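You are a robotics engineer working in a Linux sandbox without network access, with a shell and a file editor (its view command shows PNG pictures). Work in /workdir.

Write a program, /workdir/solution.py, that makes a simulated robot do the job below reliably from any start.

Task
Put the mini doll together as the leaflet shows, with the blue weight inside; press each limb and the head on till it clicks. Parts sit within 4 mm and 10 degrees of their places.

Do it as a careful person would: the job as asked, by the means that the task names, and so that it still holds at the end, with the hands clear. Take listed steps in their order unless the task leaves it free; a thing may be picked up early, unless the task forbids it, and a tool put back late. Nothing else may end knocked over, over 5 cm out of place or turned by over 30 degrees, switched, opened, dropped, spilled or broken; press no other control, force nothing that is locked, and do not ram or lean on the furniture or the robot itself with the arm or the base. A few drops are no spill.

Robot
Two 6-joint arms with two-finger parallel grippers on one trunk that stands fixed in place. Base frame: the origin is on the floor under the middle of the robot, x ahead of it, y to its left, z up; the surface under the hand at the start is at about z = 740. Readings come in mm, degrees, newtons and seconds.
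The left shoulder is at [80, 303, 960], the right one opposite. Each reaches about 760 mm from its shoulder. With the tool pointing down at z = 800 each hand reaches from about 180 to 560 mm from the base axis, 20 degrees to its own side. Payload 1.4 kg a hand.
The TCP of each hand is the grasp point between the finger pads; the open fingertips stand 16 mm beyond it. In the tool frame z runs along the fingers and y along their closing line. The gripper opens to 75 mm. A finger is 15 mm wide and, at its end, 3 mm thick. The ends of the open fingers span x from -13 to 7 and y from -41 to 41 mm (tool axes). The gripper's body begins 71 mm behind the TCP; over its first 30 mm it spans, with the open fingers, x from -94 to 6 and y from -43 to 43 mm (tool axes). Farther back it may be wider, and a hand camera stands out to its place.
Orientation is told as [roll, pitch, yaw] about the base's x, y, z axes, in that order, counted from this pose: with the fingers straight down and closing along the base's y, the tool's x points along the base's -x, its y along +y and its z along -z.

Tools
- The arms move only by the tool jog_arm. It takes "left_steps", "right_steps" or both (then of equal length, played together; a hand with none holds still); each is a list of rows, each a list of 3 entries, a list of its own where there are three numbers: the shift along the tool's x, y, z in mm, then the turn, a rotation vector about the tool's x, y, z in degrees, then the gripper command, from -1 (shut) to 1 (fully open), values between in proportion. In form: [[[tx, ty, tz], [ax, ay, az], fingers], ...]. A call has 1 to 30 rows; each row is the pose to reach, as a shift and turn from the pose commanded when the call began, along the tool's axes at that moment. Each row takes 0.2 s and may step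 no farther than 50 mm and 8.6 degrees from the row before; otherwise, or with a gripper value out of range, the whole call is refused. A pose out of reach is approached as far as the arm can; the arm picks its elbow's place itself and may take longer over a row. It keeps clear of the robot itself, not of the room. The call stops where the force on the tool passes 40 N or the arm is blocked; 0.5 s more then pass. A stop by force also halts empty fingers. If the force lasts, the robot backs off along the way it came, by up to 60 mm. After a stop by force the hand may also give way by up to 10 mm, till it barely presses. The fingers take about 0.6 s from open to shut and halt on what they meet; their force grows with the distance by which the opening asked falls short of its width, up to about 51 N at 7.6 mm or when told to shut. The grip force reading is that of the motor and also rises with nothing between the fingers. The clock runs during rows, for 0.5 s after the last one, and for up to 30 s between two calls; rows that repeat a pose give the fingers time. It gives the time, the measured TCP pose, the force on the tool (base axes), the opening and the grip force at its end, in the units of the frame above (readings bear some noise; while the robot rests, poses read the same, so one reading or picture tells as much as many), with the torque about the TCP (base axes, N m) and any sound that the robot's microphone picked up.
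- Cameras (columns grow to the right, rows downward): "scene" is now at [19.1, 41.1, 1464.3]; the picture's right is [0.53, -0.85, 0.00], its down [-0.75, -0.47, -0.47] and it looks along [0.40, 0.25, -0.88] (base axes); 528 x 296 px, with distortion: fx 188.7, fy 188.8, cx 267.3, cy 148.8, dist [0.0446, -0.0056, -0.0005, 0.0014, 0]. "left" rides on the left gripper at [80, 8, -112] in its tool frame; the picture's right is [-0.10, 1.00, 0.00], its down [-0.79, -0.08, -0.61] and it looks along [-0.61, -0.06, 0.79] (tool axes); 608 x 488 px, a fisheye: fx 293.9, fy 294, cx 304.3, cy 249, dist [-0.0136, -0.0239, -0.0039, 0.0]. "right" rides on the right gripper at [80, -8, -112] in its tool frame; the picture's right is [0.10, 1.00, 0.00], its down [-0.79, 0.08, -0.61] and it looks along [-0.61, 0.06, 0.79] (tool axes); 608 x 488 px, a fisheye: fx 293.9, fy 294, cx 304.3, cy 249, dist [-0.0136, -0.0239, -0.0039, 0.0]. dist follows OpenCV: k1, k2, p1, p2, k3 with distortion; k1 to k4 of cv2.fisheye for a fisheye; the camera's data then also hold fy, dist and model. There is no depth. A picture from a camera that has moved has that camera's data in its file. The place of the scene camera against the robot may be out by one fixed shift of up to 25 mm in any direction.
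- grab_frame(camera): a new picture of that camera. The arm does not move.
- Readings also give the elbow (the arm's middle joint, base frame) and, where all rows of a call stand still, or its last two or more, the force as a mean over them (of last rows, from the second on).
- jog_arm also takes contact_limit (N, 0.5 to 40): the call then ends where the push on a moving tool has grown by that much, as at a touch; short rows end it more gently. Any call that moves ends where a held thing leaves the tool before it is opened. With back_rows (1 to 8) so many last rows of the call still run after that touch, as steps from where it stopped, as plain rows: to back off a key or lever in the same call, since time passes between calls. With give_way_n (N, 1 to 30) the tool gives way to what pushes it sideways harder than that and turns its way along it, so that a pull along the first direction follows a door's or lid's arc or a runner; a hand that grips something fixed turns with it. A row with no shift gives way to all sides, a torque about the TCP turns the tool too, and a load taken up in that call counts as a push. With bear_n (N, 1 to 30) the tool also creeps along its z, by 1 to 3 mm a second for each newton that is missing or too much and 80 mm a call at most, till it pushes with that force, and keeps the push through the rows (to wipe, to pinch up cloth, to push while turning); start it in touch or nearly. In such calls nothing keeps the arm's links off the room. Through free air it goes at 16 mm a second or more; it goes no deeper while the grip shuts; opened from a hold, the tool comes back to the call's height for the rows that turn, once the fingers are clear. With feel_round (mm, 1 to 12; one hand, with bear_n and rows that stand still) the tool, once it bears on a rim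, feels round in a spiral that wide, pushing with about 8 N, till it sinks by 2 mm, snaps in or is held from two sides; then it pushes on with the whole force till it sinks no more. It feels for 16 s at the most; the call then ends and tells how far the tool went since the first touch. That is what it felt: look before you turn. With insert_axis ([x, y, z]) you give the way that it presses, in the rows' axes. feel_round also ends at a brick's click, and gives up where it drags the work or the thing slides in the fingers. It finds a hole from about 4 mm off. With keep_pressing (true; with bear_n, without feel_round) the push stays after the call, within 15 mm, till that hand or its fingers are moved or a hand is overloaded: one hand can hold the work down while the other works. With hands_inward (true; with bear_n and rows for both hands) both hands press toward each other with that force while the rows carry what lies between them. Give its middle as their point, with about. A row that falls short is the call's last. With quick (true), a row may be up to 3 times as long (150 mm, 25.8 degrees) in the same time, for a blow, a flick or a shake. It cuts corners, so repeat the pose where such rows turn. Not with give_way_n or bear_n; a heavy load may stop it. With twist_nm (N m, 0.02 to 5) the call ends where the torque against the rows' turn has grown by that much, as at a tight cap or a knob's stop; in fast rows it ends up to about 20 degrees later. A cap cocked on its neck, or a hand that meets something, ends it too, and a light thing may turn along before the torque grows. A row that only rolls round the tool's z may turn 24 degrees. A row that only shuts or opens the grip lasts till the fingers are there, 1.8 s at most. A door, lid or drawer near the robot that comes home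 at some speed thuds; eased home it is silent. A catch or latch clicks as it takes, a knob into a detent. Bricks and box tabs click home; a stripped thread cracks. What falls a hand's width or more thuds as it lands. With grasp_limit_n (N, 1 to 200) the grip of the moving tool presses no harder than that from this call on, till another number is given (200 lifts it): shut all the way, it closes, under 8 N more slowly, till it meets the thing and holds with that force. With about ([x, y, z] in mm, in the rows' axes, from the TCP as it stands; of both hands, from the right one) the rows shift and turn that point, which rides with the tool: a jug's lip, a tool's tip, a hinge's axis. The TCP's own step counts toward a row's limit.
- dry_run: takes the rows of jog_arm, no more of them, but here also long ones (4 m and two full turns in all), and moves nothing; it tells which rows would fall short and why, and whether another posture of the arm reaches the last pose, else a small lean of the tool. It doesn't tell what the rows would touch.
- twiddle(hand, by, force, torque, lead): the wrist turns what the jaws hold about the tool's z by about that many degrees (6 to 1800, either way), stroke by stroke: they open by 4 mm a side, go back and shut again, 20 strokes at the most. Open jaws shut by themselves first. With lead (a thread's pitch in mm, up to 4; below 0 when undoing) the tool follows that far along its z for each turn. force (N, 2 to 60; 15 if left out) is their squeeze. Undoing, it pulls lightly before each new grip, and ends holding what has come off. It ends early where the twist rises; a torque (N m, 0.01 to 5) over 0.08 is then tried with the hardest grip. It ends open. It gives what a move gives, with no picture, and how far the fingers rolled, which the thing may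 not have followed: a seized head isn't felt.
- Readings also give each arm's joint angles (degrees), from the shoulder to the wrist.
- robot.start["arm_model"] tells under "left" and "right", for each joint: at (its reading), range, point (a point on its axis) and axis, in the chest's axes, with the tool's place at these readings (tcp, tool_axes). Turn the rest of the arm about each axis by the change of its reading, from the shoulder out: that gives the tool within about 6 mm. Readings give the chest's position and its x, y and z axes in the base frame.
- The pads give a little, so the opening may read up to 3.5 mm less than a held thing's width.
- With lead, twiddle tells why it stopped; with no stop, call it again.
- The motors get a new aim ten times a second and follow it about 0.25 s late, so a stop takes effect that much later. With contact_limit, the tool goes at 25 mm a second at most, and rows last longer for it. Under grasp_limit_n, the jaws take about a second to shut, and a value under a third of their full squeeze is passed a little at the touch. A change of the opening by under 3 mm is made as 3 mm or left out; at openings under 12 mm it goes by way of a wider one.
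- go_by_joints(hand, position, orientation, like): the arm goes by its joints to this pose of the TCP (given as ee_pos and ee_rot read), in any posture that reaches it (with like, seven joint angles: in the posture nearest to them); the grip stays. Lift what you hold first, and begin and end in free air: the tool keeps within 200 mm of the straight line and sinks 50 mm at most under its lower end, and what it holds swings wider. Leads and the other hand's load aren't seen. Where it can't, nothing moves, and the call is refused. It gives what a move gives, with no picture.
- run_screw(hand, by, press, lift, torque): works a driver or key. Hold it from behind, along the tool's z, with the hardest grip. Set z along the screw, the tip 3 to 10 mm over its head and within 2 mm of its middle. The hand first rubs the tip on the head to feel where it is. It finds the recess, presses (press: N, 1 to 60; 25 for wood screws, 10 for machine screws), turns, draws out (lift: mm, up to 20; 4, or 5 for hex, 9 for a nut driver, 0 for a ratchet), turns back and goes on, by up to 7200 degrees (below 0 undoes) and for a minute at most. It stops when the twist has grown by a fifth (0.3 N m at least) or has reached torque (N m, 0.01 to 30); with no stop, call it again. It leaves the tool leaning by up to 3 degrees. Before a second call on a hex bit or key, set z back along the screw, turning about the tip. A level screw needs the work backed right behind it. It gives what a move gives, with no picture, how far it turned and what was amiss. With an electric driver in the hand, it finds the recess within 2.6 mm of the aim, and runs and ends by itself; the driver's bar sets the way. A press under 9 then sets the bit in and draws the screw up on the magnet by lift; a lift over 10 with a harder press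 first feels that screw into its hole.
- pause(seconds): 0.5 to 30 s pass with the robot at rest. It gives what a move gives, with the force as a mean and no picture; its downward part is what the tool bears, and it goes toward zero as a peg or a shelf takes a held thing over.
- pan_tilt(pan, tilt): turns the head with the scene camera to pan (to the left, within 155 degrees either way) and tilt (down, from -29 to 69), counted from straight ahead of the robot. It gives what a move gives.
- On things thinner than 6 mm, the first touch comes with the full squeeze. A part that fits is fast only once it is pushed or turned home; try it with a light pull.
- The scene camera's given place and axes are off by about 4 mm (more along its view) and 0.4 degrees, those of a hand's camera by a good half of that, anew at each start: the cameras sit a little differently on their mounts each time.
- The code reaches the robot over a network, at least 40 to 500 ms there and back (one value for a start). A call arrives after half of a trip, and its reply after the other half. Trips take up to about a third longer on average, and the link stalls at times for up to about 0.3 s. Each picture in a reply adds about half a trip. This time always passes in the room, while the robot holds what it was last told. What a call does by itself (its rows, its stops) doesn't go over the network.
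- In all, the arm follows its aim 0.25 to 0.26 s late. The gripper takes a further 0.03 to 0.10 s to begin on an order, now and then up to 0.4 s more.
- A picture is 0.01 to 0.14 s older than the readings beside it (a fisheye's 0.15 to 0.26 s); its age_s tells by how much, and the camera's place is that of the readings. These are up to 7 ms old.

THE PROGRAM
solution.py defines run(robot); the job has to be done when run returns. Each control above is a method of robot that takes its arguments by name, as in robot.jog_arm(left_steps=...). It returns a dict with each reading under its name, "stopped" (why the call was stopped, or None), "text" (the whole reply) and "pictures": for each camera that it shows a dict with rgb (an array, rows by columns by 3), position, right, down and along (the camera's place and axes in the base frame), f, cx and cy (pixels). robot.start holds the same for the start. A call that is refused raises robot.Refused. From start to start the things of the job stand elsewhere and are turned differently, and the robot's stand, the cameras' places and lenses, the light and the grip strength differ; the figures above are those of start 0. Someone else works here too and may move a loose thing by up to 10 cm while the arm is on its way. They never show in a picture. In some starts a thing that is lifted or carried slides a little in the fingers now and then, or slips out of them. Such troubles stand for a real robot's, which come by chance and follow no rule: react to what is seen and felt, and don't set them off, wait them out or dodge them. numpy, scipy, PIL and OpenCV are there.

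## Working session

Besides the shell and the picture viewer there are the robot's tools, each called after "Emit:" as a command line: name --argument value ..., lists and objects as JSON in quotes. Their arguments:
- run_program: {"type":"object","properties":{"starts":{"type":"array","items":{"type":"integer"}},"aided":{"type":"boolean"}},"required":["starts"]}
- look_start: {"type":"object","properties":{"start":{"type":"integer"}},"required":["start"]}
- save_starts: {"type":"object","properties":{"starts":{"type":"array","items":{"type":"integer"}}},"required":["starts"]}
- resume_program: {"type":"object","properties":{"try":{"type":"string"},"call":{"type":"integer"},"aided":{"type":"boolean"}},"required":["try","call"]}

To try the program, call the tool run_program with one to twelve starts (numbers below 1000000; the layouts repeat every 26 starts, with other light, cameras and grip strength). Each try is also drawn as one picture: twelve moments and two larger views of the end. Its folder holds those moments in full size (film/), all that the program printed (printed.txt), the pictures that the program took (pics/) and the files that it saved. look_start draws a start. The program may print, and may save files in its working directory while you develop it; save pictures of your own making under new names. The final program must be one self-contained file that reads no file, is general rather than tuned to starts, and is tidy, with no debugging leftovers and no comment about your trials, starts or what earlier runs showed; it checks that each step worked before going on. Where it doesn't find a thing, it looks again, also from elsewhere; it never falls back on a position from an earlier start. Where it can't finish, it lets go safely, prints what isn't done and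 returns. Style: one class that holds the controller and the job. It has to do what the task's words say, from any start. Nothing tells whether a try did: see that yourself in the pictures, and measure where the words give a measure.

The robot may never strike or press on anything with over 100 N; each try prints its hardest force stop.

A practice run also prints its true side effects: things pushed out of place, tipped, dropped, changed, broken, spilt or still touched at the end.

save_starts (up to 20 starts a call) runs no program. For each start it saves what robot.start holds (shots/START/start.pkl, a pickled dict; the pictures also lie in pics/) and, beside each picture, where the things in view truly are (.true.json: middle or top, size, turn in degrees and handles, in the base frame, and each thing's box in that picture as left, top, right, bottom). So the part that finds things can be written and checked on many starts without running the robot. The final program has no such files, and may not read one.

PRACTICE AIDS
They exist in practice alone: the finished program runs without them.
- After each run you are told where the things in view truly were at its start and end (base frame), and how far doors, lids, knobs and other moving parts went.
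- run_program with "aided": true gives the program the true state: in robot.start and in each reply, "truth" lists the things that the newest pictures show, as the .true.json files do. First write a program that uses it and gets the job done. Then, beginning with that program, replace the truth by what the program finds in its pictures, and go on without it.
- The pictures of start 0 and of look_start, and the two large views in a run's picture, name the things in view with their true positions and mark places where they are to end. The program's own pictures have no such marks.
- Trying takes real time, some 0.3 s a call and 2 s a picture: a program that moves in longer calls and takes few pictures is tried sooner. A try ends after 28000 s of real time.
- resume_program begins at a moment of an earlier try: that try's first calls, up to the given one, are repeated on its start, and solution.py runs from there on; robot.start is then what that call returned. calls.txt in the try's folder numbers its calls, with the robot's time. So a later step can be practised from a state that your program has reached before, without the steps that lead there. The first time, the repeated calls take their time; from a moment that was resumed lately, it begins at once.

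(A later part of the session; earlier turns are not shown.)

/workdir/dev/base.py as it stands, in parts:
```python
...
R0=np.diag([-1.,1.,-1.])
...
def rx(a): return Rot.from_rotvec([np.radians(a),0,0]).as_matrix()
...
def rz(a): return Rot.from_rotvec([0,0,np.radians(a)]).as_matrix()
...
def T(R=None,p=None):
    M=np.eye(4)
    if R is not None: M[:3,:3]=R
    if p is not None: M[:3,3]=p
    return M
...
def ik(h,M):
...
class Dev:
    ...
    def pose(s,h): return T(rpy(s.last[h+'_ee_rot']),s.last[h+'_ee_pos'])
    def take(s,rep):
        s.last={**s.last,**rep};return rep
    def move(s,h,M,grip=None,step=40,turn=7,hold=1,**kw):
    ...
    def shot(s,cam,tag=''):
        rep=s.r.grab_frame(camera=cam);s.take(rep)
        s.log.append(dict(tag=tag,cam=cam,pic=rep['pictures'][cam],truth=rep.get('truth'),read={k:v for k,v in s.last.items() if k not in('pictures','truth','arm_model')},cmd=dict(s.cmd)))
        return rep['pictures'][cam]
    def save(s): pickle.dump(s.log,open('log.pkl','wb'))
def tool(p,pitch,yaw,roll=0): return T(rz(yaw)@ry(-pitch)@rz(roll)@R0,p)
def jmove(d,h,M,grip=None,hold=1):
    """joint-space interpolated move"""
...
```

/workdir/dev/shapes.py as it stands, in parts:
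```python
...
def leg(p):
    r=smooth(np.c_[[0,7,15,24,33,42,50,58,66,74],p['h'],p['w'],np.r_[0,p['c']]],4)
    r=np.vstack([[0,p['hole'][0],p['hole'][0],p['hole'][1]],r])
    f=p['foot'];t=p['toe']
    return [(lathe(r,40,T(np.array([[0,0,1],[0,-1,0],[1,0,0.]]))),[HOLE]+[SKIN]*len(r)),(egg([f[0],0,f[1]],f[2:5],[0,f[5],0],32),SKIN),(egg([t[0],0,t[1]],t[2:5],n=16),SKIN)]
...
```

```bash
cd /workdir; cat dev/eng.py; cat dev/shapes.py
```

```text
from types import SimpleNamespace as NS
from scipy.interpolate import PchipInterpolator
from scipy import ndimage
SKIN,WHITE,HAIR,BLUE,TEAL,LIPS,HOLE=1,2,3,4,5,6,7
def smooth(rows,n):
    rows=np.asarray(rows,float);k=np.arange(len(rows))
    return PchipInterpolator(k,rows)(np.linspace(0,k[-1],n*k[-1]+1))
def linear(rows,n):
    rows=np.asarray(rows,float);k=np.arange(len(rows));t=np.linspace(0,k[-1],n*k[-1]+1)
    return np.stack([np.interp(t,k,c) for c in rows.T],1)
def loft(c,u,v,n,cap=True):
    """grid of points: rings with centre c and half axes u, v; closed at both ends"""
    a=np.arange(n)*2*np.pi/n;k=1+(np.pi/n)**2/3
    G=c[:,None]+k*(np.cos(a)[:,None]*u[:,None]+np.sin(a)[:,None]*v[:,None])
    return np.concatenate([(c[0]+(G[0]-c[0])*.01)[None],G,(c[-1]+(G[-1]-c[-1])*.01)[None]])
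def lathe(rows,n,M=np.eye(4)):
    """rows: z, half x, half y[, centre x]"""
    rows=np.asarray(rows,float);o=np.zeros(len(rows));x=rows[:,3] if rows.shape[1]>3 else o
    G=loft(np.c_[x,o,rows[:,0]],np.c_[rows[:,1],o,o],np.c_[o,rows[:,2],o],n)
    return G@M[:3,:3].T+M[:3,3]
def egg(c,r,turn=(0,0,0),n=20):
    a=np.linspace(.12,np.pi-.12,n//2+1)
    return lathe(np.c_[-np.cos(a)*r[2],np.sin(a)*r[0],np.sin(a)*r[1]],n,T(rv(turn),c))
def edges_of(G,mat):
    """mesh edges of one grid: middle, the two face normals, length, materials, way from face 1 to face 2"""
    Gn=np.roll(G,-1,1)
    N=np.cross(Gn[1:]-G[:-1],G[1:]-Gn[:-1]);C=(G[1:]+G[:-1]+Gn[1:]+Gn[:-1])/4
    N/=np.linalg.norm(N,axis=2,keepdims=True)+1e-12
    if ((C-C.mean((0,1)))*N).sum()<0: N=-N
    m=np.broadcast_to(np.asarray(mat).reshape(-1,1),N.shape[:2]) if not callable(mat) else mat(C)
    f=lambda A:A.reshape(-1,*A.shape[2:])
    along=[(G[1:]+G[:-1])/2,np.roll(N,1,1),N,np.linalg.norm(G[1:]-G[:-1],axis=2),np.roll(m,1,1),m,C-np.roll(C,1,1)]
    ring=[(G+Gn)[1:-1]/2,N[:-1],N[1:],np.linalg.norm(Gn-G,axis=2)[1:-1],m[:-1],m[1:],C[1:]-C[:-1]]
    return [np.concatenate([f(a),f(b)]) for a,b in zip(along,ring)],C,m
VOX=.7
def make(pieces,vox=True):
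    E=[edges_of(G,m) for G,m in pieces]
    p,n1,n2,l,m1,m2,way=[np.concatenate(x) for x in zip(*[e[0] for e in E])]
    M=NS(p=p,n1=n1,n2=n2,len=l,m1=m1,m2=m2,way=way,pieces=pieces)
    if not vox: return M
    M.lo=p.min(0)-3;shape=np.ceil((p.max(0)+3-M.lo)/VOX).astype(int);M.grid=np.zeros(shape,np.uint8)
    for (G,_),(_,C,m) in zip(pieces,E):
        def fine(A,ax,k): 
            t=np.arange((A.shape[ax]-1)*k+1)/k;i=np.minimum(t.astype(int),A.shape[ax]-2);w=(t-i).reshape([-1 if d==ax else 1 for d in range(3)])
            return A.take(i,ax)*(1-w)+A.take(i+1,ax)*w,i
        Gc=np.concatenate([G,G[:,:1]],1)
        pts=[];lab=[]
        for i in range(len(G)-1):
            S=Gc[i:i+2]
            S,_=fine(S,0,int(np.linalg.norm(S[1]-S[0],axis=1).max()/VOX*2)+1)
            S,j=fine(S,1,int(np.linalg.norm(np.diff(S,axis=1),axis=2).max()/VOX*2)+1)
            pts.append(S.reshape(-1,3));lab.append(np.broadcast_to(m[i][j],S.shape[:2]).ravel())
        I=((np.concatenate(pts)-M.lo)/VOX).astype(int);a=I.min(0)-1;b=I.max(0)+2
        shell=np.zeros(b-a,np.uint8);shell[tuple((I-a).T)]=np.concatenate(lab)
        solid=ndimage.binary_fill_holes(shell>0)
        shell[solid&(shell==0)]=np.bincount(m.ravel()).argmax()
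        sub=M.grid[a[0]:b[0],a[1]:b[1],a[2]:b[2]];sub[(shell>0)&(sub==0)]=shell[(shell>0)&(sub==0)]
    M.mid=(p.min(0)+p.max(0))/2;M.rad=np.linalg.norm(p-M.mid,axis=1).max()+1
    return M
def cast(M,P,rays):
    """first hit of camera rays on model M at pose P (camera frame): distance and material"""
    o=-P[:3,:3].T@P[:3,3];d=rays@P[:3,:3]
    dist=np.full(len(d),np.inf);mat=np.zeros(len(d),np.uint8)
    mid=d@(M.mid-o);near=np.where((M.mid-o)@(M.mid-o)-mid**2<M.rad**2)[0]
    if len(near):
        t=mid[near,None]+np.arange(-M.rad,M.rad,1.2)
        I=(((o-M.lo)+t[...,None]*d[near,None])/VOX).astype(int)
        I=np.clip(I,0,np.array(M.grid.shape)-1);v=M.grid[I[...,0],I[...,1],I[...,2]]*(t>0)
        k=(v>0).argmax(1);r=np.arange(len(near));mat[near]=v[r,k];dist[near]=np.where(v[r,k]>0,t[r,k],np.inf)
    return dist,mat
def sig(x): return 1/(1+np.exp(-np.clip(x,-30,30)))
def table_gain(rgb):
    im=cv2.blur(rgb,(5,5)).astype(np.float32)[::3,::3]
    g=(im[...,1]>im[...,0]*1.05)&(im[...,1]>im[...,2]*1.05)&(im[...,1]>50)
    if g.sum()<500: return None
    m=np.median(im[g]/im[g][:,1:2],0);return np.array([.84,1,.84])/m
def view(pic,gain):
    V=NS(f=pic['f'],fy=pic['fy'],cx=pic['cx'],cy=pic['cy'],k=np.asarray(pic['dist']),fish=pic['model']=='fisheye',rgb=pic['rgb'])
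    V.pose=T(frame(pic['along'],pic['right']),pic['position'])
    im=(pic['rgb']*gain).astype(np.float32);R,G,B=cv2.split(cv2.GaussianBlur(im,(0,0),.7))
    u=np.log((R+4)/(G+4));v=np.log((B+4)/(G+4));Y=(R+G+B)/3
    green=sig((-u-.06)/.025)*sig((-v-.04)/.03)*sig((Y-14)/3)*sig((u+.36)/.03)
    ref=np.median(Y[green>.8]) if (green>.8).sum()>2000 else 110.
    y=Y/ref
    V.P={SKIN:sig((u-.27)/.04)*sig((-v-.14)/.05),
         WHITE:sig((u+.07)/.025)*sig((.2-u)/.04)*sig((y-.55)/.08)*sig((v+.27)/.04)*sig((.12-v)/.04),
         HAIR:sig((u-.1)/.05)*sig((1.0-y)/.1)*sig((-v-.05)/.05),
         BLUE:sig((v-.03)/.035)*sig((-u-.14)/.04),
         TEAL:sig((-u-.3)/.035)*sig((v+.2)/.04)*sig((.1-v)/.04)}
    V.P[LIPS]=sig((u-.3)/.04);V.P[HOLE]=np.clip(-np.log(y+.02)*.9+.3,0,3)*sig((u-.1)/.05)
    V.P[HAIR]=np.maximum(V.P[HAIR],V.P[SKIN])
    grey=sig((.2-u)/.04)*sig((u+.085)/.02)*sig((v+.28)/.05);V.green=green;V.dark=sig((.62-y)/.06)*grey;V.black=sig((.42-y)/.05)*grey
    R,G,B=cv2.split(im);V.col=cv2.merge([.12*(R+G+B),R-G,.5*(G-B)])
    V.u,V.v,V.y=u,v,y
    return V
def pix(V,X):
    x,y,z=X[...,0],X[...,1],X[...,2];k=V.k
    if V.fish:
        r=np.hypot(x,y)+1e-9;t=np.arctan2(r,z);s=t*(1+t*t*(k[0]+t*t*(k[1]+t*t*(k[2]+t*t*k[3]))))/r*np.where(t<1.45,1,9)
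        return np.stack([V.cx+V.f*s*x+V.dx,V.cy+V.fy*s*y+V.dx],-1) if hasattr(V,'dx') else np.stack([V.cx+V.f*s*x,V.cy+V.fy*s*y],-1)
    z=np.maximum(z,1e-3);x=x/z;y=y/z;r=np.minimum(x*x+y*y,4);s=1+r*(k[0]+r*(k[1]+r*k[4]))
    return np.stack([V.cx+V.f*(x*s+2*k[2]*x*y+k[3]*(r+2*x*x)),V.cy+V.fy*(y*s+k[2]*(r+2*y*y)+2*k[3]*x*y)],-1)
def samp(im,uv):
    uv=uv.astype(np.float32)
    if uv.ndim==2: return samp(im,uv[:,None])[:,0]
    return cv2.remap(im,uv[...,0],uv[...,1],cv2.INTER_LINEAR)
def contour(bodies,i):
    """visible outline points of body i; bodies = [(model, pose in camera frame)]"""
    M,P=bodies[i];o=-P[:3,:3].T@P[:3,3];d=M.p-o
    f1=np.einsum('ij,ij->i',d,M.n1);f2=np.einsum('ij,ij->i',d,M.n2)
    rim=(f1*f2<0);mark=(M.m1!=M.m2)&(f1<0)&(f2<0)&((M.m1==WHITE)|(M.m2==WHITE)|(M.m1==HOLE)|(M.m2==HOLE))
    k=np.where((rim|mark)&(M.len>.15))[0];f1,f2,rim,e=f1[k],f2[k],rim[k],d[k]/np.linalg.norm(d[k],axis=1,keepdims=True)
    n=np.abs(f2)[:,None]*M.n1[k]+np.abs(f1)[:,None]*M.n2[k]
    mat=np.where(f1<0,M.m1[k],M.m2[k])
    tan=np.cross(M.way[k],M.n1[k]+M.n2[k]);side=np.cross(tan,e)
    side*=np.sign((side*M.way[k]).sum(1)*np.where((M.m1[k]==WHITE)|(M.m2[k]==HOLE),-1,1))[:,None]
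    n=np.where(rim[:,None],n,side);hole=(M.m1[k]==HOLE)|(M.m2[k]==HOLE);mat=np.where(rim,mat,np.where(hole,HOLE,SKIN))
    n/=np.linalg.norm(n,axis=1,keepdims=True)+1e-12
    tan/=np.linalg.norm(tan,axis=1,keepdims=True)+1e-12
    length=M.len[k]*np.abs((tan*np.cross(n,e)).sum(1))
    X=M.p[k]@P[:3,:3].T+P[:3,3];n=n@P[:3,:3].T;r=np.linalg.norm(X,axis=1)
    ray=X+1.3*n;ray/=np.linalg.norm(ray,axis=1,keepdims=True)
    dist=np.full(len(k),np.inf);back=np.zeros(len(k),int)
    for Mj,Pj in bodies:
        dj,mj=cast(Mj,Pj,ray);back=np.where(dj<dist,mj,back);dist=np.minimum(dist,dj)
    same=(back==mat)|(np.isin(back,(SKIN,HAIR,LIPS))&np.isin(mat,(SKIN,HAIR,LIPS)))
    face=-np.maximum(f1,f2)/r
    flip=(mat==WHITE)&(back==SKIN);mat=np.where(flip,SKIN,mat);n=np.where(flip[:,None],-n,n);back=np.where(flip,WHITE,back)
    ok=np.where(rim,(dist>r-1.5)&~same,(dist>r-5)&((back==WHITE)|hole)&(face>.25))
    return NS(k=k[ok],X=X[ok],n=n[ok],mat=mat[ok],back=back[ok],len=length[ok]*294/r[ok])
def measure(V,C,L):
    """seek each outline point's edge within L pixels; gives plane normals and weights"""
    r=np.linalg.norm(C.X,axis=1,keepdims=True);e=C.X/r
    if not len(e): C.N=C.n;C.w=C.s=np.zeros(0);return C
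    s=np.arange(-L-5,L+5.01,.5);uv=pix(V,e[:,None]+s[:,None]*C.n[:,None]/V.f)
    P=np.zeros(uv.shape[:2],np.float32)
    for m in np.unique(C.mat): P[C.mat==m]=samp(V.P[m],uv[C.mat==m])
    col=samp(V.col,uv);dark=samp(V.dark,uv);h,w=V.dark.shape
    inside=(uv[...,0]>1)&(uv[...,0]<w-2)&(uv[...,1]>1)&(uv[...,1]<h-2)
    if V.fish: inside&=np.hypot(uv[...,0]-V.cx,uv[...,1]-V.cy)<300
    n=len(s);j=np.arange(8,n-8)
    mean=lambda A,a,b:sum(A[:,j+t] for t in range(a,b+1))/(b-a+1)
    diff=mean(col,-4,-2)-mean(col,2,4);size=np.linalg.norm(diff,axis=2)
    score=np.clip(mean(P,-6,-3)-mean(P,3,6),0,1)*inside[:,j-8]*inside[:,j+8]*size/(size+15)
    best=(score*np.exp(-.5*(s[j]/(L+1))**2)).argmax(1);a=np.arange(len(e));b=j[best]
    way=diff[a,best]/(size[a,best,None]+1e-6)
    g=-np.einsum('ijk,ik->ij',col[:,2:]-col[:,:-2],way)
    t=b[:,None]+np.arange(-3,4);b=t[a,g[a[:,None],t-1].argmax(1)]
    t=b[:,None]+np.arange(-3,4);gg=g[a[:,None],t-1];gg=np.clip(gg-.4*gg.max(1,keepdims=True),0,None)+1e-9
    C.s=(gg*s[t]).sum(1)/gg.sum(1)
    shade=np.where((C.back==WHITE)[:,None],samp(V.black,uv),dark)
    q=score[a,best]*(1-mean(shade,3,8)[a,best])
    C.q=np.clip((q-.15)/.3,0,1);C.w=C.q*np.minimum(C.len,4);C.hid=dark[:,n//2-5]
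    C.N=C.n-C.s[:,None]/V.f*e
    return C
def resid(C,X,f=294):
    r=np.linalg.norm(X,axis=1);res=f*(C.N*X).sum(1)/r
    return res,f/r[:,None]*C.N
def twist(x,c=np.zeros(3)):
    R=rv(x[3:]);return T(R,x[:3]+c-R@c)
def fit1(V,M,P,Ls=(24,16,10,6,4,3,2,2),sd=(15,15,15,8,8,8),others=()):
    P0=P.copy()
    for L in Ls:
        C=measure(V,contour([(M,P),*others],0),L)
        for it in range(3):
            X=M.p[C.k]@P[:3,:3].T+P[:3,3];c=P[:3,:3]@M.mid+P[:3,3]
            res,g=resid(C,X);J=np.c_[g,np.cross(X-c,g)*np.pi/180]
            sg=max(.4,L/4);w=C.w/(1+(res/sg)**2)**(1 if it==0 else 1.5)/sg**2/6
            e=np.r_[c-(P0[:3,:3]@M.mid+P0[:3,3]),vr(P[:3,:3]@P0[:3,:3].T)];W=1/np.array(sd,float)**2
            x=-np.linalg.solve(J.T@(J*w[:,None])+np.diag(W),J.T@(w*res)+W*e);P=twist(x,c)@P
    C.res=resid(C,M.p[C.k]@P[:3,:3].T+P[:3,3])[0]
    return P,C
def overlay(V,bodies,r=130,out=400,c=None,L=3):
    if c is None: M,P=bodies[0];c=pix(V,P[:3,:3]@M.mid+P[:3,3])
    A=np.array([[2*r/out,0,c[0]-r],[0,2*r/out,c[1]-r]])
    im=cv2.warpAffine(V.rgb,A,(out,out),flags=cv2.INTER_CUBIC|cv2.WARP_INVERSE_MAP)
    for i in range(len(bodies)):
        C=measure(V,contour(bodies,i),L)
        if not len(C.k): continue
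        uv=(pix(V,C.X)-c+r)*out/2/r
        for p,q,s in zip(uv,C.q,C.s):
            cv2.circle(im,(int(round(p[0])),int(round(p[1]))),0,(80,80,255) if q<.3 else (0,255,0) if abs(s)<.8 else (255,0,0),-1 if out<0 else 2)
    return im
def stud(face,az,br,pr,pl,ch,depth,n=28):
    M=T(rz(az)@ry(90),face)
    rows=np.array([[-depth,br],[-depth/2,br],[-depth/4,br],[-.6,br],[0,br-.6],[0,pr+.01],[(pl-ch)/2,pr],[pl-ch,pr],[pl,pr-ch*.55]])
    return lathe(rows[:,[0,1,1]],n,M),[SKIN]*6+[WHITE]*4
TORSO=dict(dtop=[35.93],a1=[26.0,28.15,28.73,29.34,29.16],b1=[22.99,24.3,24.96,25.93,25.16],foot=[22.58,19.47],a2=[28.51,28.24,27.38,26.74,25.05,23.15,18.61,16.14],b2=[24.9,24.28,23.62,22.68,22.13,21.44,18.23,16.4],neck=[13.83,12.31,11.21],hip=[24.72,15.91,14.88,22.25,12.33,4.63,7.17,2.26],sho=[2.96,28.35,68.4,76.64,10.33,4.65,7.16,2.49])
def torso(p):
    lo=smooth(np.c_[np.r_[2,10,18,27,p['dtop']],p['b1'],p['a1']],3)
    hi=smooth(np.c_[np.r_[p['dtop'][0]+.3,45,56,67,75,81,86,89],p['b2'],p['a2']],3)
    n=p['neck']
    rows=np.vstack([[0,p['foot'][1],p['foot'][0]],lo,hi,[92,n[0],n[0]],[95,n[0],n[0]],[96,n[1],n[1]],[96,n[2],n[2]]])
    mats=[SKIN]+[WHITE]*(len(lo)+1)+[SKIN]*(len(hi)+3)+[HOLE]
    o=[(lathe(rows,72),mats)]
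    for s in(1,-1):
        h=p['hip'];o.append(stud([h[0],s*h[1],h[2]],s*h[3],*h[4:],10))
        h=p['sho'];o.append(stud([h[0],s*h[1],h[2]],s*h[3],*h[4:],9))
    return o
LEG=dict(w=[12.3,13.2,13.4,13,12,10.8,9.8,8.8,7.8,7.2],h=[12.3,13.2,13.4,13,12,10.8,9.8,8.8,7.8,7.2],c=[0,0,0,0,-.5,-1,-1.5,-2,-2.],
 hole=[4.8,0],foot=[76,5,6,8.5,15,8.],toe=[79,19,2,6.5,2.5])
def leg(p):
    r=smooth(np.c_[[0,7,15,24,33,42,50,58,66,74],p['h'],p['w'],np.r_[0,p['c']]],4)
    r=np.vstack([[0,p['hole'][0],p['hole'][0],p['hole'][1]],r])
    f=p['foot'];t=p['toe']
    return [(lathe(r,40,T(np.array([[0,0,1],[0,-1,0],[1,0,0.]]))),[HOLE]+[SKIN]*len(r)),(egg([f[0],0,f[1]],f[2:5],[0,f[5],0],32),SKIN),(egg([t[0],0,t[1]],t[2:5],n=16),SKIN)]
ARM=dict(x=[7,14,21,28,32,34,35.5,37,38],y=[0,0,1,3,9,18,27,35,42],z=[0,0,0,0,0,0,0,0,0.],
 a=[10,10.5,10.5,10,9.5,8.7,8,7.2,6.5,6],b=[10,10.5,10.5,10,9.5,8.7,8,7.2,6.5,6],
 hole=[4.8],palm=[38,46,0,6.5,6.5,6.5],fing=[37,51,0,4.5,3,6.5],thumb=[32,47,2,3,3,3.])
ARM_TURN=[0,0,2,12,40,68,78,80,80,80]
def arm(p,s=1):
    r=smooth(np.c_[np.r_[0,p['x']],np.r_[0,p['y']],np.r_[0,p['z']],p['a'],p['b'],np.radians(ARM_TURN)],4);r=np.vstack([[0,0,0,p['hole'][0],p['hole'][0],0],r]);o=0*r[:,0]
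    G=[loft(r[:,:3],np.c_[-np.sin(r[:,5]),np.cos(r[:,5]),o]*r[:,3:4],np.c_[o,o,r[:,4]],36)]
    G+=[egg(p[k][:3],p[k][3:]) for k in('palm','fing','thumb')]
    return [(g*[1,s,1],m) for g,m in zip(G,[[HOLE]+[SKIN]*len(r),SKIN,SKIN,SKIN])]
HEAD=dict(collar=[17.5,17.5],skull=[0,40,29,27.5,28],face=[7,25,21,20,18],cheek=[14,12,24,11,10,10],chin=[20,13,7,9,6],ear=[-1,27.5,33,4.5,4,7],
 nose=[28,29,3.5,4.5,3.5],lips=[29,20,3.5,5,3])
def head(p):
    c=p['collar'];mid=lambda k,n:egg([p[k][0],0,p[k][1]],p[k][2:],n=n)
    o=[(lathe([[0,c[0],c[0]],[4,*[(2*c[0]+c[1])/3]*2],[8,*[(c[0]+2*c[1])/3]*2],[12,c[1],c[1]],[17,c[1],c[1]]],48),SKIN),
       (mid('skull',72),lambda C:np.where(C[...,2]>32+.6*C[...,0],HAIR,SKIN)),(mid('face',48),SKIN),(mid('chin',24),SKIN),(mid('nose',16),SKIN),(mid('lips',16),LIPS)]
    for s in(1,-1):
        for k in('cheek','ear'): o.append((egg(np.array(p[k][:3])*[1,s,1],p[k][3:],n=24),SKIN))
    return o
def weight(p=None): return [(lathe(np.r_[[[0,9.5,9.5]],linear([[1,10.5,10.5],[81,10.5,10.5]],20),[[82,9.5,9.5]]],36),BLUE)]
SOOTH=dict(r=[10.5,10.5,7,4.7,4.3],z=[2,3.5,5])
def soother(p):
    r=p['r'];z=p['z']
    rows=np.array([[0,r[0]],[z[0],r[1]],[z[1],r[2]],[z[2],r[3]],[10,(r[3]+r[4])/2],[15,r[4]]])
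    return [(lathe(rows[:,[0,1,1]],32),TEAL)]
```

```bash
cd /workdir; cat dev/t1.py dev/shapefit.py dev/sf2.py dev/vis.py; cat dev/e5.py
```

```text
exec(open('dev/vis.py').read());exec(open('dev/eng.py').read());exec(open('dev/shapes.py').read())
def gains(L):
    return {c:np.median([g for g in (table_gain(l['pic']['rgb']) for l in L if l['cam']==c) if g is not None],0) for c in {l['cam'] for l in L}}
def rd(l,h): return T(rpy(l['read'][h+'_ee_rot']),l['read'][h+'_ee_pos'])
def true_pose(t):
    c=np.array(t['centre'],float);n=t['name'].split()[-1]
    if n=='torso' or n=='head': return n,T(rz(t['yaw']-90),[c[0],c[1],740])
    if n=='leg': R=rz(t['yaw']+180);return n,T(R,[c[0],c[1],753.5]-R@[41,0,0])
    if n=='arm':
        s=-1 if t["tilt"]==94 else 1
        R=rz(t['yaw']-90*s);return n+('L' if s<0 else 'R'),T(R,[c[0],c[1],750.5]-R@[22,s*21,0])
    return n,T(None,[c[0],c[1],740])
def collect():
    S={}
    L=pickle.load(open('runs/005_start0/log.pkl','rb'));g=gains(L)
    for l in L:
        n,P=true_pose(l['t']);V=view(l['pic'],g[l['cam']]);S.setdefault(n,[]).append([V,inv(V.pose)@P,'table'])
    L=pickle.load(open('runs/007_start16/log.pkl','rb'));g=gains(L)
    for l in L:
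        V=view(l['pic'],g[l['cam']])
        if l['tag'].endswith(' pre'):
            G=rd(l,l['cam']);t=min([t for t in l['truth'] if t['name']==l['tag'][:-4]],key=lambda t:np.linalg.norm(t['centre']-G[:3,3]))
            n,P=true_pose(t);held=inv(G)@P;S.setdefault(n,[]).append([V,inv(V.pose)@P,'table'])
        elif 'holder' in l and l['tag']!='gripper':
            S[n].append([V,inv(V.pose)@rd(l,l['holder'])@held,'air'])
    return S
if __name__=='__main__':
    t=time.time()
    Ms=dict(torso=make(torso(TORSO)),leg=make(leg(LEG)),armR=make(arm(ARM,1)),armL=make(arm(ARM,-1)),head=make(head(HEAD)),weight=make(weight()),soother=make(soother(SOOTH)))
    print(time.time()-t,{k:len(m.p) for k,m in Ms.items()})
    S=collect();print({k:len(v) for k,v in S.items()})
    o=[]
    for n in S:
        for V,P,_ in [S[n][0],S[n][-1],S[n][-3]]:
            o.append(overlay(V,[(Ms[n],P)],out=300));t=time.time();P,C=fit1(V,Ms[n],P);o.append(overlay(V,[(Ms[n],P)],out=300))
    print(time.time()-t)
    sheet(o,6)
import sys
__n=__name__;__name__='x';exec(open('dev/t1.py').read());__name__=__n
from scipy import sparse
FUN=dict(torso=(torso,TORSO),leg=(leg,LEG),armR=(lambda p:arm(p,1),ARM),armL=(lambda p:arm(p,-1),ARM),head=(head,HEAD),soother=(soother,SOOTH))
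def quality(C): return (C.w*np.exp(-(C.res/1.5)**2)).sum()/max(np.minimum(C.len,4).sum(),1)
def multi(V,M,P,n,sp,sr,rng):
    best=None;c=P[:3,:3]@M.mid+P[:3,3]
    for i in range(n):
        x=np.r_[rng.normal(0,sp,3),rng.normal(0,sr,3)]*(i>0)
        Q,C=fit1(V,M,twist(x,c)@P,Ls=(28,20,14,10,6,4,3),sd=(12,12,8,6,6,6))
        d=np.linalg.norm(Q[:3,:3]@M.mid+Q[:3,3]-c);a=np.linalg.norm(vr(Q[:3,:3]@P[:3,:3].T))
        q=quality(C)-.03*(d/15)**2-.03*(a/12)**2
        if best is None or q>best[0]: best=(q,Q)
    return best[1]
def flat(p): return np.concatenate([np.asarray(v,float) for v in p.values()])
def unflat(x,p):
    o={};i=0
    for k,v in p.items(): o[k]=x[i:i+len(v)];i+=len(v)
    return o
def shapefit(names,S,p0,fixed,iters,prior=1.5,p=None,extra=None):
    x0=flat(p0);x=x0.copy() if p is None else flat(p);free=np.array([not((k,i) in fixed or k in fixed) for k,v in p0.items() for i in range(len(v))]);fi=np.where(free)[0]
    for L in iters:
        H=np.eye(len(fi))/prior**2;g=(x-x0)[fi]/prior**2;keep=[];tot=[]
        for n in names:
            f=FUN[n][0];M=make(f(unflat(x,p0)));D=[]
            for i in fi:
                y=x.copy();y[i]+=.05;D.append((make(f(unflat(y,p0)),False).p-M.p)/.05)
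            D=np.stack(D,2)
            for it in S[n]:
                V,P=it[:2]
                P,C=fit1(V,M,P,Ls=(L+2,L),sd=(5,5,5,5,5,5));it[1]=P
                if quality(C)<.2: continue
                X=M.p[C.k]@P[:3,:3].T+P[:3,3];c=P[:3,:3]@M.mid+P[:3,3]
                res,gr=resid(C,X);Jp=np.c_[gr,np.cross(X-c,gr)*np.pi/180];Js=np.einsum('ij,ijk->ik',gr@P[:3,:3],D[C.k])
                sg=max(.5,L/4);w=C.w/(1+(res/sg)**2)/sg**2/6
                A=Jp.T@(Jp*w[:,None])+np.eye(6)/25;B=Jp.T@(Js*w[:,None]);a=Jp.T@(w*res);Ai=np.linalg.inv(A)
                H+=Js.T@(Js*w[:,None])-B.T@Ai@B;g+=Js.T@(w*res)-B.T@Ai@a;keep.append((it,Ai,B,a,c));tot.append(np.c_[res,C.w])
        if extra:
            r0=extra(unflat(x,p0));Je=[]
            for i in fi:
                y=x.copy();y[i]+=.05;Je.append((extra(unflat(y,p0))-r0)/.05)
            Je=np.array(Je).T;H+=Je.T@Je;g+=Je.T@r0
        dx=-np.linalg.solve(H,g);x[fi]+=dx
        for it,Ai,B,a,c in keep: it[1]=twist(-Ai@(a+B@dx),c)@it[1]
        tot=np.vstack(tot);print(L,len(keep),'med',np.median(np.abs(tot[tot[:,1]>.3,0])).round(3),'step',np.abs(dx).max().round(2))
    return unflat(x,p0)
def show(names,S,p,fn='tmp/a.png',out=300,n=7,r=None):
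    o=[]
    for k in names:
        M=make(FUN[k][0](p))
        for V,P,_ in S[k]: o.append(overlay(V,[(M,P)],out=out,r=r or 294*M.rad*1.15/np.linalg.norm(P[:3,:3]@M.mid+P[:3,3])))
    sheet(o,n,fn)
def pp(p): print('dict('+','.join('%s=%s'%(k,np.round(v,2).tolist()) for k,v in p.items()).replace(' ','')+')')
if __name__=='__main__':
    S=collect();rng=np.random.default_rng(0)
    for n in FUN:
        M=make(FUN[n][0](FUN[n][1]))
        groups=[];
        for it in S[n]:
            if it[2]=='table': it[1]=multi(it[0],M,it[1],6,5,4,rng);groups.append([])
            else: groups[-1].append(it)
        for g in groups:
            if not g: continue
            P0=[it[1] for it in g];corr=np.eye(4)
            for rnd in range(3):
                Q=[multi(it[0],M,P@corr,10,8,10 if rnd<2 else 5,rng) for it,P in zip(g,P0)]
                D=np.array([np.r_[(inv(P)@q)[:3,:3]@M.mid+(inv(P)@q)[:3,3]-M.mid,vr((inv(P)@q)[:3,:3])] for P,q in zip(P0,Q)])
                corr=twist(np.median(D,0),M.mid);print(n,np.median(D,0),np.median(np.abs(D-np.median(D,0)),0))
            for it,q in zip(g,Q): it[1]=q
    pickle.dump({n:[it[1] for it in S[n]] for n in S},open('tmp/poses.pkl','wb'))
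__name__='y';exec(open('dev/shapefit.py').read())
S=collect();PP=pickle.load(open('tmp/poses.pkl','rb'))
for n in S:
    for it,P in zip(S[n],PP[n]): it[1]=P
def save(): pickle.dump({n:[it[1] for it in S[n]] for n in S},open('tmp/poses.pkl','wb'))
exec(open('/workdir/dev/base.py').read())
def proj(p,X):
    d=np.asarray(X,float)-p['position'];x=d@p['right'];y=d@p['down'];z=d@p['along']
    if p['model']=='fisheye':
        r=np.hypot(x,y)+1e-9;t=np.arctan2(r,z);k=p['dist'];td=t*(1+k[0]*t**2+k[1]*t**4+k[2]*t**6)
        return np.stack([p['cx']+p['f']*td*x/r,p['cy']+p['fy']*td*y/r],-1)
    x=x/z;y=y/z;k=p['dist'];r2=x*x+y*y;s=1+k[0]*r2+k[1]*r2*r2+k[4]*r2**3
    return np.stack([p['cx']+p['f']*(x*s+2*k[2]*x*y+k[3]*(r2+2*x*x)),p['cy']+p['fy']*(y*s+k[2]*(r2+2*y*y)+2*k[3]*x*y)],-1)
def crop(im,c,r,out=400):
    M=np.array([[2*r/out,0,c[0]-r],[0,2*r/out,c[1]-r]])
    return cv2.warpAffine(im,M,(out,out),flags=cv2.INTER_CUBIC|cv2.WARP_INVERSE_MAP)
def sheet(ims,n,fn='/workdir/tmp/a.png'):
    ims=list(ims)
    while len(ims)%n: ims.append(np.zeros_like(ims[0]))
    cv2.imwrite(fn,np.vstack([np.hstack(ims[i:i+n]) for i in range(0,len(ims),n)])[:,:,::-1])
def jac(h,q):
    J=np.zeros((6,6));M=fk(h,q)
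    for i in range(6):
        e=np.zeros(6);e[i]=1e-3;N=fk(h,q+e)
        J[:3,i]=(N[:3,3]-M[:3,3])/1000/np.radians(1e-3);J[3:,i]=Rot.from_matrix(N[:3,:3]@M[:3,:3].T).as_rotvec()/np.radians(1e-3)
    return J
def plot(series,W=480,H=320,title='',lines=True):
    im=np.full((H,W,3),255,np.uint8);cols=[(220,0,0),(0,140,0),(0,0,220),(200,120,0),(160,0,160),(0,150,150),(0,0,0)]
    X=np.concatenate([np.asarray(s[0],float) for s in series]);Y=np.concatenate([np.asarray(s[1],float) for s in series])
    x0,x1,y0,y1=X.min(),X.max()+1e-9,Y.min(),Y.max()+1e-9
    f=lambda x,y:(int(50+(x-x0)/(x1-x0)*(W-60)),int(H-25-(y-y0)/(y1-y0)*(H-45)))
    for t in np.linspace(0,1,5):
        y=y0+t*(y1-y0);x=x0+t*(x1-x0)
        cv2.line(im,f(x0,y),f(x1,y),(225,225,225));cv2.line(im,f(x,y0),f(x,y1),(225,225,225))
        cv2.putText(im,'%.2f'%y,(0,f(x,y)[1]),0,.4,(0,0,0));cv2.putText(im,'%.2f'%x,(f(x,y)[0]-25,H-8),0,.4,(0,0,0))
    for s,c in zip(series,cols*5):
        P=[f(x,y) for x,y in zip(*s)]
        for p in P: cv2.circle(im,p,2,c,-1)
        if lines:
            for a,b in zip(P,P[1:]): cv2.line(im,a,b,c)
    cv2.putText(im,title,(55,13),0,.5,(0,0,0));return im
def plan_views(h,off,rad,dirs,dist,rng,home):
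    o='left' if h=='right' else 'right';s=SIDE[h];ex=np.array([[*off,rad]])
    out=[]
    def ok(a,b):
        for t in np.linspace(0,1,12):
            A=arm_spheres(h,a[0]+(b[0]-a[0])*t,ex);B=arm_spheres(o,a[1]+(b[1]-a[1])*t)
            if gap(A,B)<10: return False
            for X in (A,B):
                if (X[:,2]-X[:,3]).min()<850 or (X[:,0]+X[:,3])[X[:,2]-X[:,3]<1020].max(initial=0)>600: return False
        return True
    cur=(ik(h,home[h]),ik(o,home[o]));hm=cur;ret=cur
    for v in dirs:
        best=None;found=0
        for it in range(6000):
            C=np.array([400,0,990.])+rng.uniform(-40,40,3)
            R=tool([0,0,0],rng.uniform(20,100),s*rng.uniform(-90,0),rng.uniform(-130,130))[:3,:3]
            M=T(R,C-R@off)
            if margin(h,M)<4: continue
            w=R@v
            if w[1]*s>0.3 or w[2]<-0.3: continue
            F=frame(-w,rng.normal(size=3))@ry(rng.uniform(8,20))
            V=T(F,C+w*dist-F@[80,0,-112])
            if margin(o,V)<4: continue
            n=(ik(h,M),ik(o,V))
            if not ok(n,n): continue
            V2=V.copy();V2[:3,3]+=w*50-F[:,2]*60
            if margin(o,V2)<2: continue
            r=(n[0],ik(o,V2))
            if not (ok(r,n) and ok(r,hm)): continue
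            if ok(cur,n): path=[n]
            elif ok(ret,r): path=[ret,r,n]
            else: path=[ret,hm,r,n]
            cost=sum(np.abs(np.r_[b[0]-a[0],b[1]-a[1]]).max() for a,b in zip([cur]+path,path))
            found+=1
            if best is None or cost<best[0]: best=(cost,path,r)
            if found>5: break
        if best is None:
            print('no view',v);continue
        cur=best[1][-1];ret=best[2];out.append(best[1])
    return out,[ret,hm]
def both(d,Q):
    a={h:ik(h,d.cmd[h]) for h in Q};n=1
    while True:
        P={h:[d.cmd[h]]+[fk(h,a[h]+(Q[h]-a[h])*k/n) for k in range(1,n+1)] for h in Q}
        if all(np.linalg.norm(B[:3,3]-A[:3,3])<40 and np.linalg.norm(vr(A[:3,:3].T@B[:3,:3]))<8 for h in Q for A,B in zip(P[h],P[h][1:])): break
        n+=1
    P={h:P[h][1:]+[P[h][-1]]*2 for h in Q}
    for i in range(0,n+2,30):
        kw={}
        for h in Q:
            kw[h+'_steps']=[[(inv(d.cmd[h])@X)[:3,3].tolist(),vr((inv(d.cmd[h])@X)[:3,:3]).tolist(),float(d.grip[h])] for X in P[h][i:i+30]]
            d.cmd[h]=P[h][i:i+30][-1]
        rep=d.take(d.r.jog_arm(**kw))
        if rep['stopped']:
            print('STOPPED',rep['stopped'])
            for h in Q: d.cmd[h]=d.pose(h)
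            break
def dirset(n_ring,els):
    o=[]
    for i,(e,n) in enumerate(zip(els,n_ring)):
        az=np.arange(n)*360/n
        if i%2: az=az[::-1]
        o+=[np.array([np.cos(np.radians(a))*np.cos(np.radians(e)),np.sin(np.radians(a))*np.cos(np.radians(e)),np.sin(np.radians(e))]) for a in az]
    return o
def run(robot):
    d=Dev(robot);rng=np.random.default_rng(0)
    tr=robot.start['truth']
    home={h:tool([330,330*SIDE[h],1020],35,-20*SIDE[h]) for h in SIDE}
    both(d,{h:ik(h,home[h]) for h in SIDE})
    def show(h,name,off,rad,dirs,dist):
        o='left' if h=='right' else 'right'
        out,back=plan_views(h,np.array(off,float),rad,dirs,dist,rng,home)
        for path in out:
            for a,b in path: both(d,{h:a,o:b})
            d.shot(o,name);d.log[-1]['holder']=h;d.log[-1]['off']=off
        for a,b in back: both(d,{h:a,o:b})
    for t in tr:
        n=t['name'];c=np.array(t['centre'])
        h='left' if c[1]>0 else 'right'
        base=np.degrees(np.arctan2(c[1]-300*SIDE[h],c[0]-60))
        if 'torso' in n: G=tool([c[0],c[1],812],0,(t['yaw']-base+90)%180-90+base);off=[0,0,24];rad=44;dist=125
        elif 'leg' in n: G=tool(c+rz(t['yaw'])@[0,0,0]+[0,0,1],10,t['yaw']);off=[0,0,0];rad=42;dist=105
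        elif 'head' in n: G=tool(c+[0,0,8],0,(t['yaw']-base+90)%180-90+base);off=[0,0,8];rad=36;dist=105
        elif 'arm' in n: G=tool(c+[0,0,7]+rz(t['yaw'])@[5,0,0],30,(t['yaw']+90)%180-90);off=[0,0,0];rad=36;dist=95
        else: continue
        print(n,h,ik(h,G))
        if margin(h,G)<2: print('cannot');continue
        U=G.copy();U[2,3]+=90
        jmove(d,h,U,grip=1);d.move(h,G,step=15,hold=2)
        d.shot(h,n+' pre')
        rep=d.move(h,G,grip=-1,hold=5);print(rep[h+'_grip_width'],rep[h+'_finger_force'],rep[h+'_contact_force'])
        d.shot(h,n+' grip')
        W=U.copy();W[2,3]+=20
        d.move(h,W,step=25);jmove(d,h,home[h])
        d.shot(h,n+' own')
        show(h,n,off,rad,dirset([8,6,1],[5,45,90]),dist)
        jmove(d,h,W);d.move(h,G,step=15,hold=2);d.move(h,G,grip=1,hold=3);d.move(h,U)
        d.shot(h,n+' back');print([(x['name'],x['centre'],x.get('yaw'),x.get('tilt')) for x in d.last['truth'] if x['name']==n])
        jmove(d,h,home[h])
        d.save()
    show('left','gripper',[-20,0,-50.],10,dirset([8,1],[0,90]),210)
    d.save()
```

```bash
cd /workdir; python - <<'E'
import re
s=open('dev/shapes.py').read()
a=s.index('LEG=dict(');b=s.index('def leg(p)')
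s=s[:a]+"LEG=dict(w=[13.87,14.09,14.16,13.84,12.54,11.27,10.77,9.42,8.11,7.18],h=[13.84,14.07,14.1,13.93,12.46,11.52,10.74,9.49,8.16,7.21],c=[-0.02,-0.09,-0.12,-0.86,-1.98,-3.05,-3.95,-4.98,-5.87],hole=[4.9,-0.04],foot=[75.52,3.37,6.38,8.81,17.17,1.37],toe=[76.42,16.11,3.03,8.58,4.61])\n"+s[b:]
a=s.index('ARM=dict(');b=s.index('ARM_TURN=')
s=s[:a]+"ARM=dict(x=[7.0,14.0,21.0,28.21,28.61,31.68,34.17,35.23,35.13],y=[0.03,-0.09,0.65,2.91,5.95,18.0,27.0,35.0,40.09],z=[0.0,0.04,0.07,0.11,0.23,0.57,0.83,1.25,1.39],a=[10.29,10.37,10.6,10.16,9.78,9.5,8.14,7.21,6.71,6.81],b=[10.32,10.45,10.5,10.11,9.6,9.35,7.97,6.92,6.44,7.77],hole=[4.65],palm=[35.18,40.56,1.34,6.79,8.68,7.62],fing=[34.93,46.52,1.62,5.04,2.2,8.74],thumb=[30.04,43.24,2.04,3.64,2.48,5.03])\n"+s[b:]
open('dev/shapes.py','w').write(s)
E
ls start0/pics shots/0 shots/0/pics; cat shots/0/pics/000_scene.true.json | head -80; ls runs/007_start16 runs/007_start16/film
```

```text
shots/0:
pics
start.pkl

shots/0/pics:
000_left.json
000_left.png
000_left.true.json
000_right.json
000_right.png
000_right.true.json
000_scene.json
000_scene.png
000_scene.true.json

start0/pics:
000_left.json
000_left.png
000_right.json
000_right.png
000_scene.json
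000_scene.png
{"time_s": 0.0, "things": [{"name": "mini doll torso", "centre": [356.0, 137.0, 788.0], "size": [58.0, 50.0, 96.0], "yaw": 31.0, "tilt": 0, "foot_top_z": [740.0, 836.0], "box": [284, 146, 297, 165]}, {"name": "body weight", "centre": [318.0, 423.0, 781.0], "size": [21.0, 21.0, 82.0], "yaw": 127.0, "tilt": 0, "foot_top_z": [740.0, 822.0], "box": [225, 123, 232, 138]}, {"name": "mini doll leg", "centre": [373.0, 279.0, 758.0], "size": [36.0, 27.0, 82.0], "yaw": -21.0, "tilt": 90, "foot_top_z": [740.0, 776.0], "box": [255, 134, 273, 146]}, {"name": "mini doll leg", "centre": [387.0, -19.0, 758.0], "size": [36.0, 27.0, 82.0], "yaw": 19.0, "tilt": 90, "foot_top_z": [740.0, 776.0], "box": [324, 162, 333, 174]}, {"name": "mini doll arm", "centre": [528.0, 319.0, 750.0], "size": [63.0, 22.0, 45.0], "yaw": -172.0, "tilt": 93, "foot_top_z": [737.0, 763.0], "box": [268, 108, 281, 118]}, {"name": "mini doll arm", "centre": [573.0, 56.0, 750.0], "size": [63.0, 22.0, 45.0], "yaw": -159.0, "tilt": 94, "foot_top_z": [737.0, 763.0]}, {"name": "mini doll head", "centre": [477.0, 162.0, 774.0], "size": [61.0, 64.0, 68.0], "yaw": -143.0, "tilt": 0, "foot_top_z": [740.0, 808.0], "box": [291, 126, 306, 140]}, {"name": "magnetic soother", "centre": [275.0, 152.0, 748.0], "size": [21.0, 21.0, 15.0], "yaw": -89.0, "tilt": 0, "foot_top_z": [740.0, 755.0], "box": [274, 171, 279, 176]}]}runs/007_start16:
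calls.txt
film
film.png
log.pkl
pics
printed.txt
solution.py

runs/007_start16/film:
00_0s.png
01_26s.png
02_56s.png
03_101s.png
04_139s.png
05_176s.png
06_222s.png
07_280s.png
08_348s.png
09_492s.png
10_611s.png
11_754s.png
```

View /workdir/runs/007_start16/film.png

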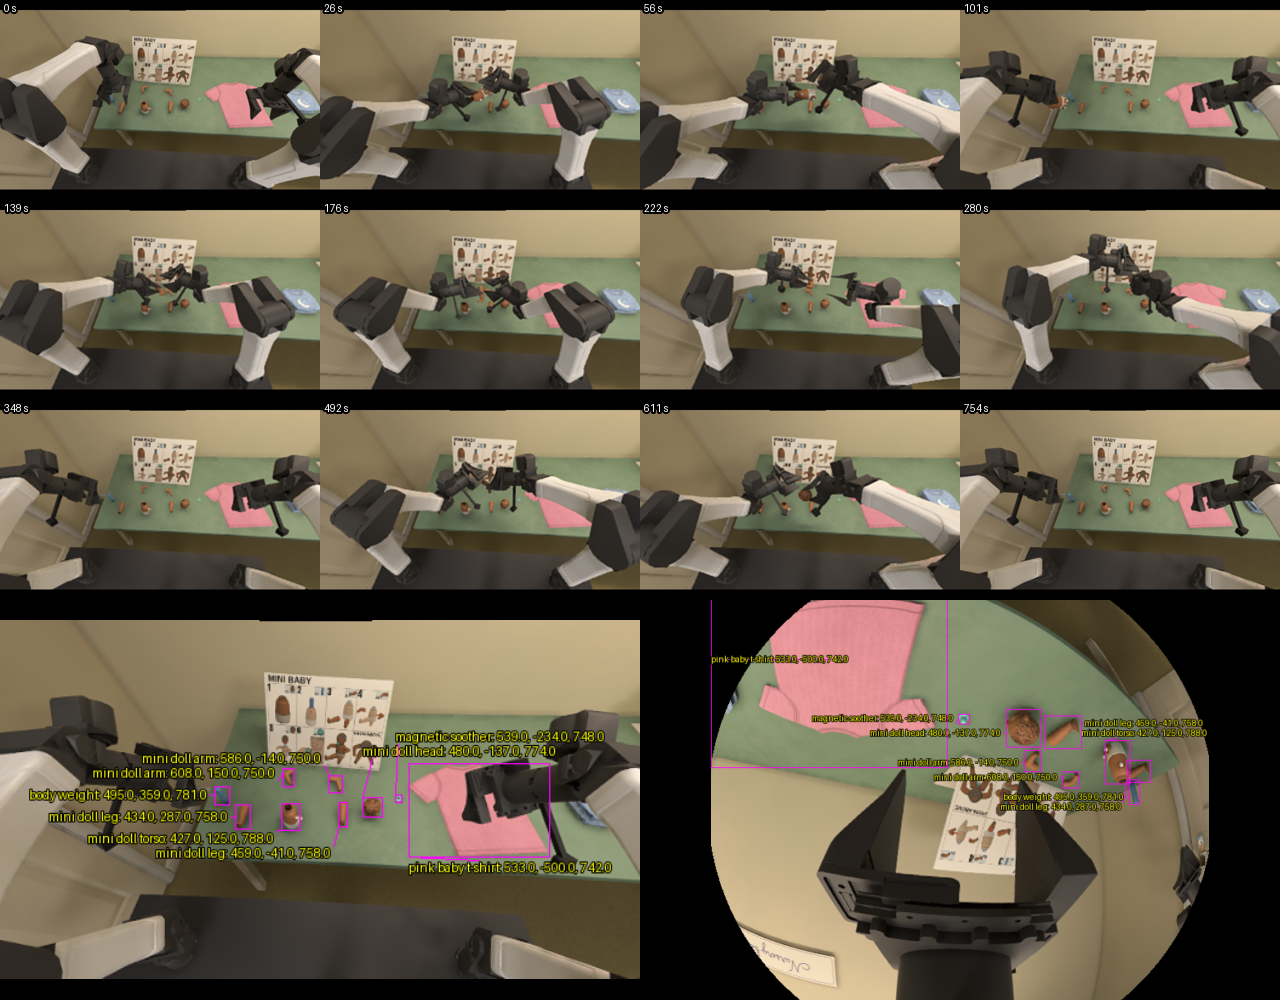

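```bash
cd /workdir; cat > dev/e6.py <<'E'
def run(robot):
    d=Dev(robot);h='right';rec=[]
    def note(tag):
        l=d.last;q=np.array(l[h+'_joint angles']);rec.append(dict(tag=tag,cmd=d.cmd[h].copy(),pose=d.pose(h),q=q,f=l[h+'_contact_force'],t=l[h+'_torque']))
        print(tag,'dq',ik(h,d.cmd[h])-ik(h,d.pose(h)),'dp',d.cmd[h][:3,3]-d.pose(h)[:3,3],'z',round(d.pose(h)[2,3],1),'F',l[h+'_contact_force'],l[h+'_torque'])
    for k,(R,p) in enumerate([(tool([0,0,0],0,40),[300,-70]),(tool([0,0,0],42,35),[330,-70]),(T(rz(45)@rx(40)@R0),[300,-90]),(T(rz(45)@rx(-40)@R0),[300,-110])]):
        M=T(R[:3,:3],[*p,850]);print(ik(h,M));jmove(d,h,M,grip=-1);M=M.copy();M[2,3]=778;d.move(h,M,hold=3);note('%d free'%k);d.shot(h,'%d free'%k)
        for i in range(22):
            M=M.copy();M[2,3]-=4;rep=d.move(h,M,hold=3);note('%d down'%k)
            f=np.linalg.norm(d.last[h+'_contact_force'])
            if i%2: d.shot(h,'%d down'%k)
            if f>24 or rep['stopped']: break
        d.shot(h,'%d max'%k)
        if k==0:
            for dv in ([6,0,0],[6,0,0],[-12,0,0],[0,6,0],[0,6,0],[0,-12,0]):
                M=M.copy();M[:3,3]+=dv;d.move(h,M,hold=3);note('%d side'%k);d.shot(h,'%d side'%k)
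        for j in range(i//2+1):
            M=M.copy();M[2,3]+=8;d.move(h,M,hold=3);note('%d up'%k)
        d.shot(h,'%d up'%k)
        M=M.copy();M[2,3]=850;d.move(h,M)
    M=tool([300,-70,850],0,40);jmove(d,h,M);M=M.copy();M[2,3]=775;d.move(h,M,hold=2)
    for n in (5,15,25):
        rep=d.take(robot.jog_arm(right_steps=[[[0,0,0],[0,0,0],-1]]*12,bear_n=n,keep_pressing=True));print(rep['text']);note('bear')
    rep=d.take(robot.jog_arm(right_steps=[[[0,0,-10],[0,0,0],-1]]*4));print(rep['text']);note('after')
    rep=d.take(robot.jog_arm(right_steps=[[[0,0,-40],[0,0,0],-1]]*4));note('after')
    d.log.append(rec);d.save()
E
cat dev/base.py dev/e6.py > solution.py
```

```text
(no output)
```

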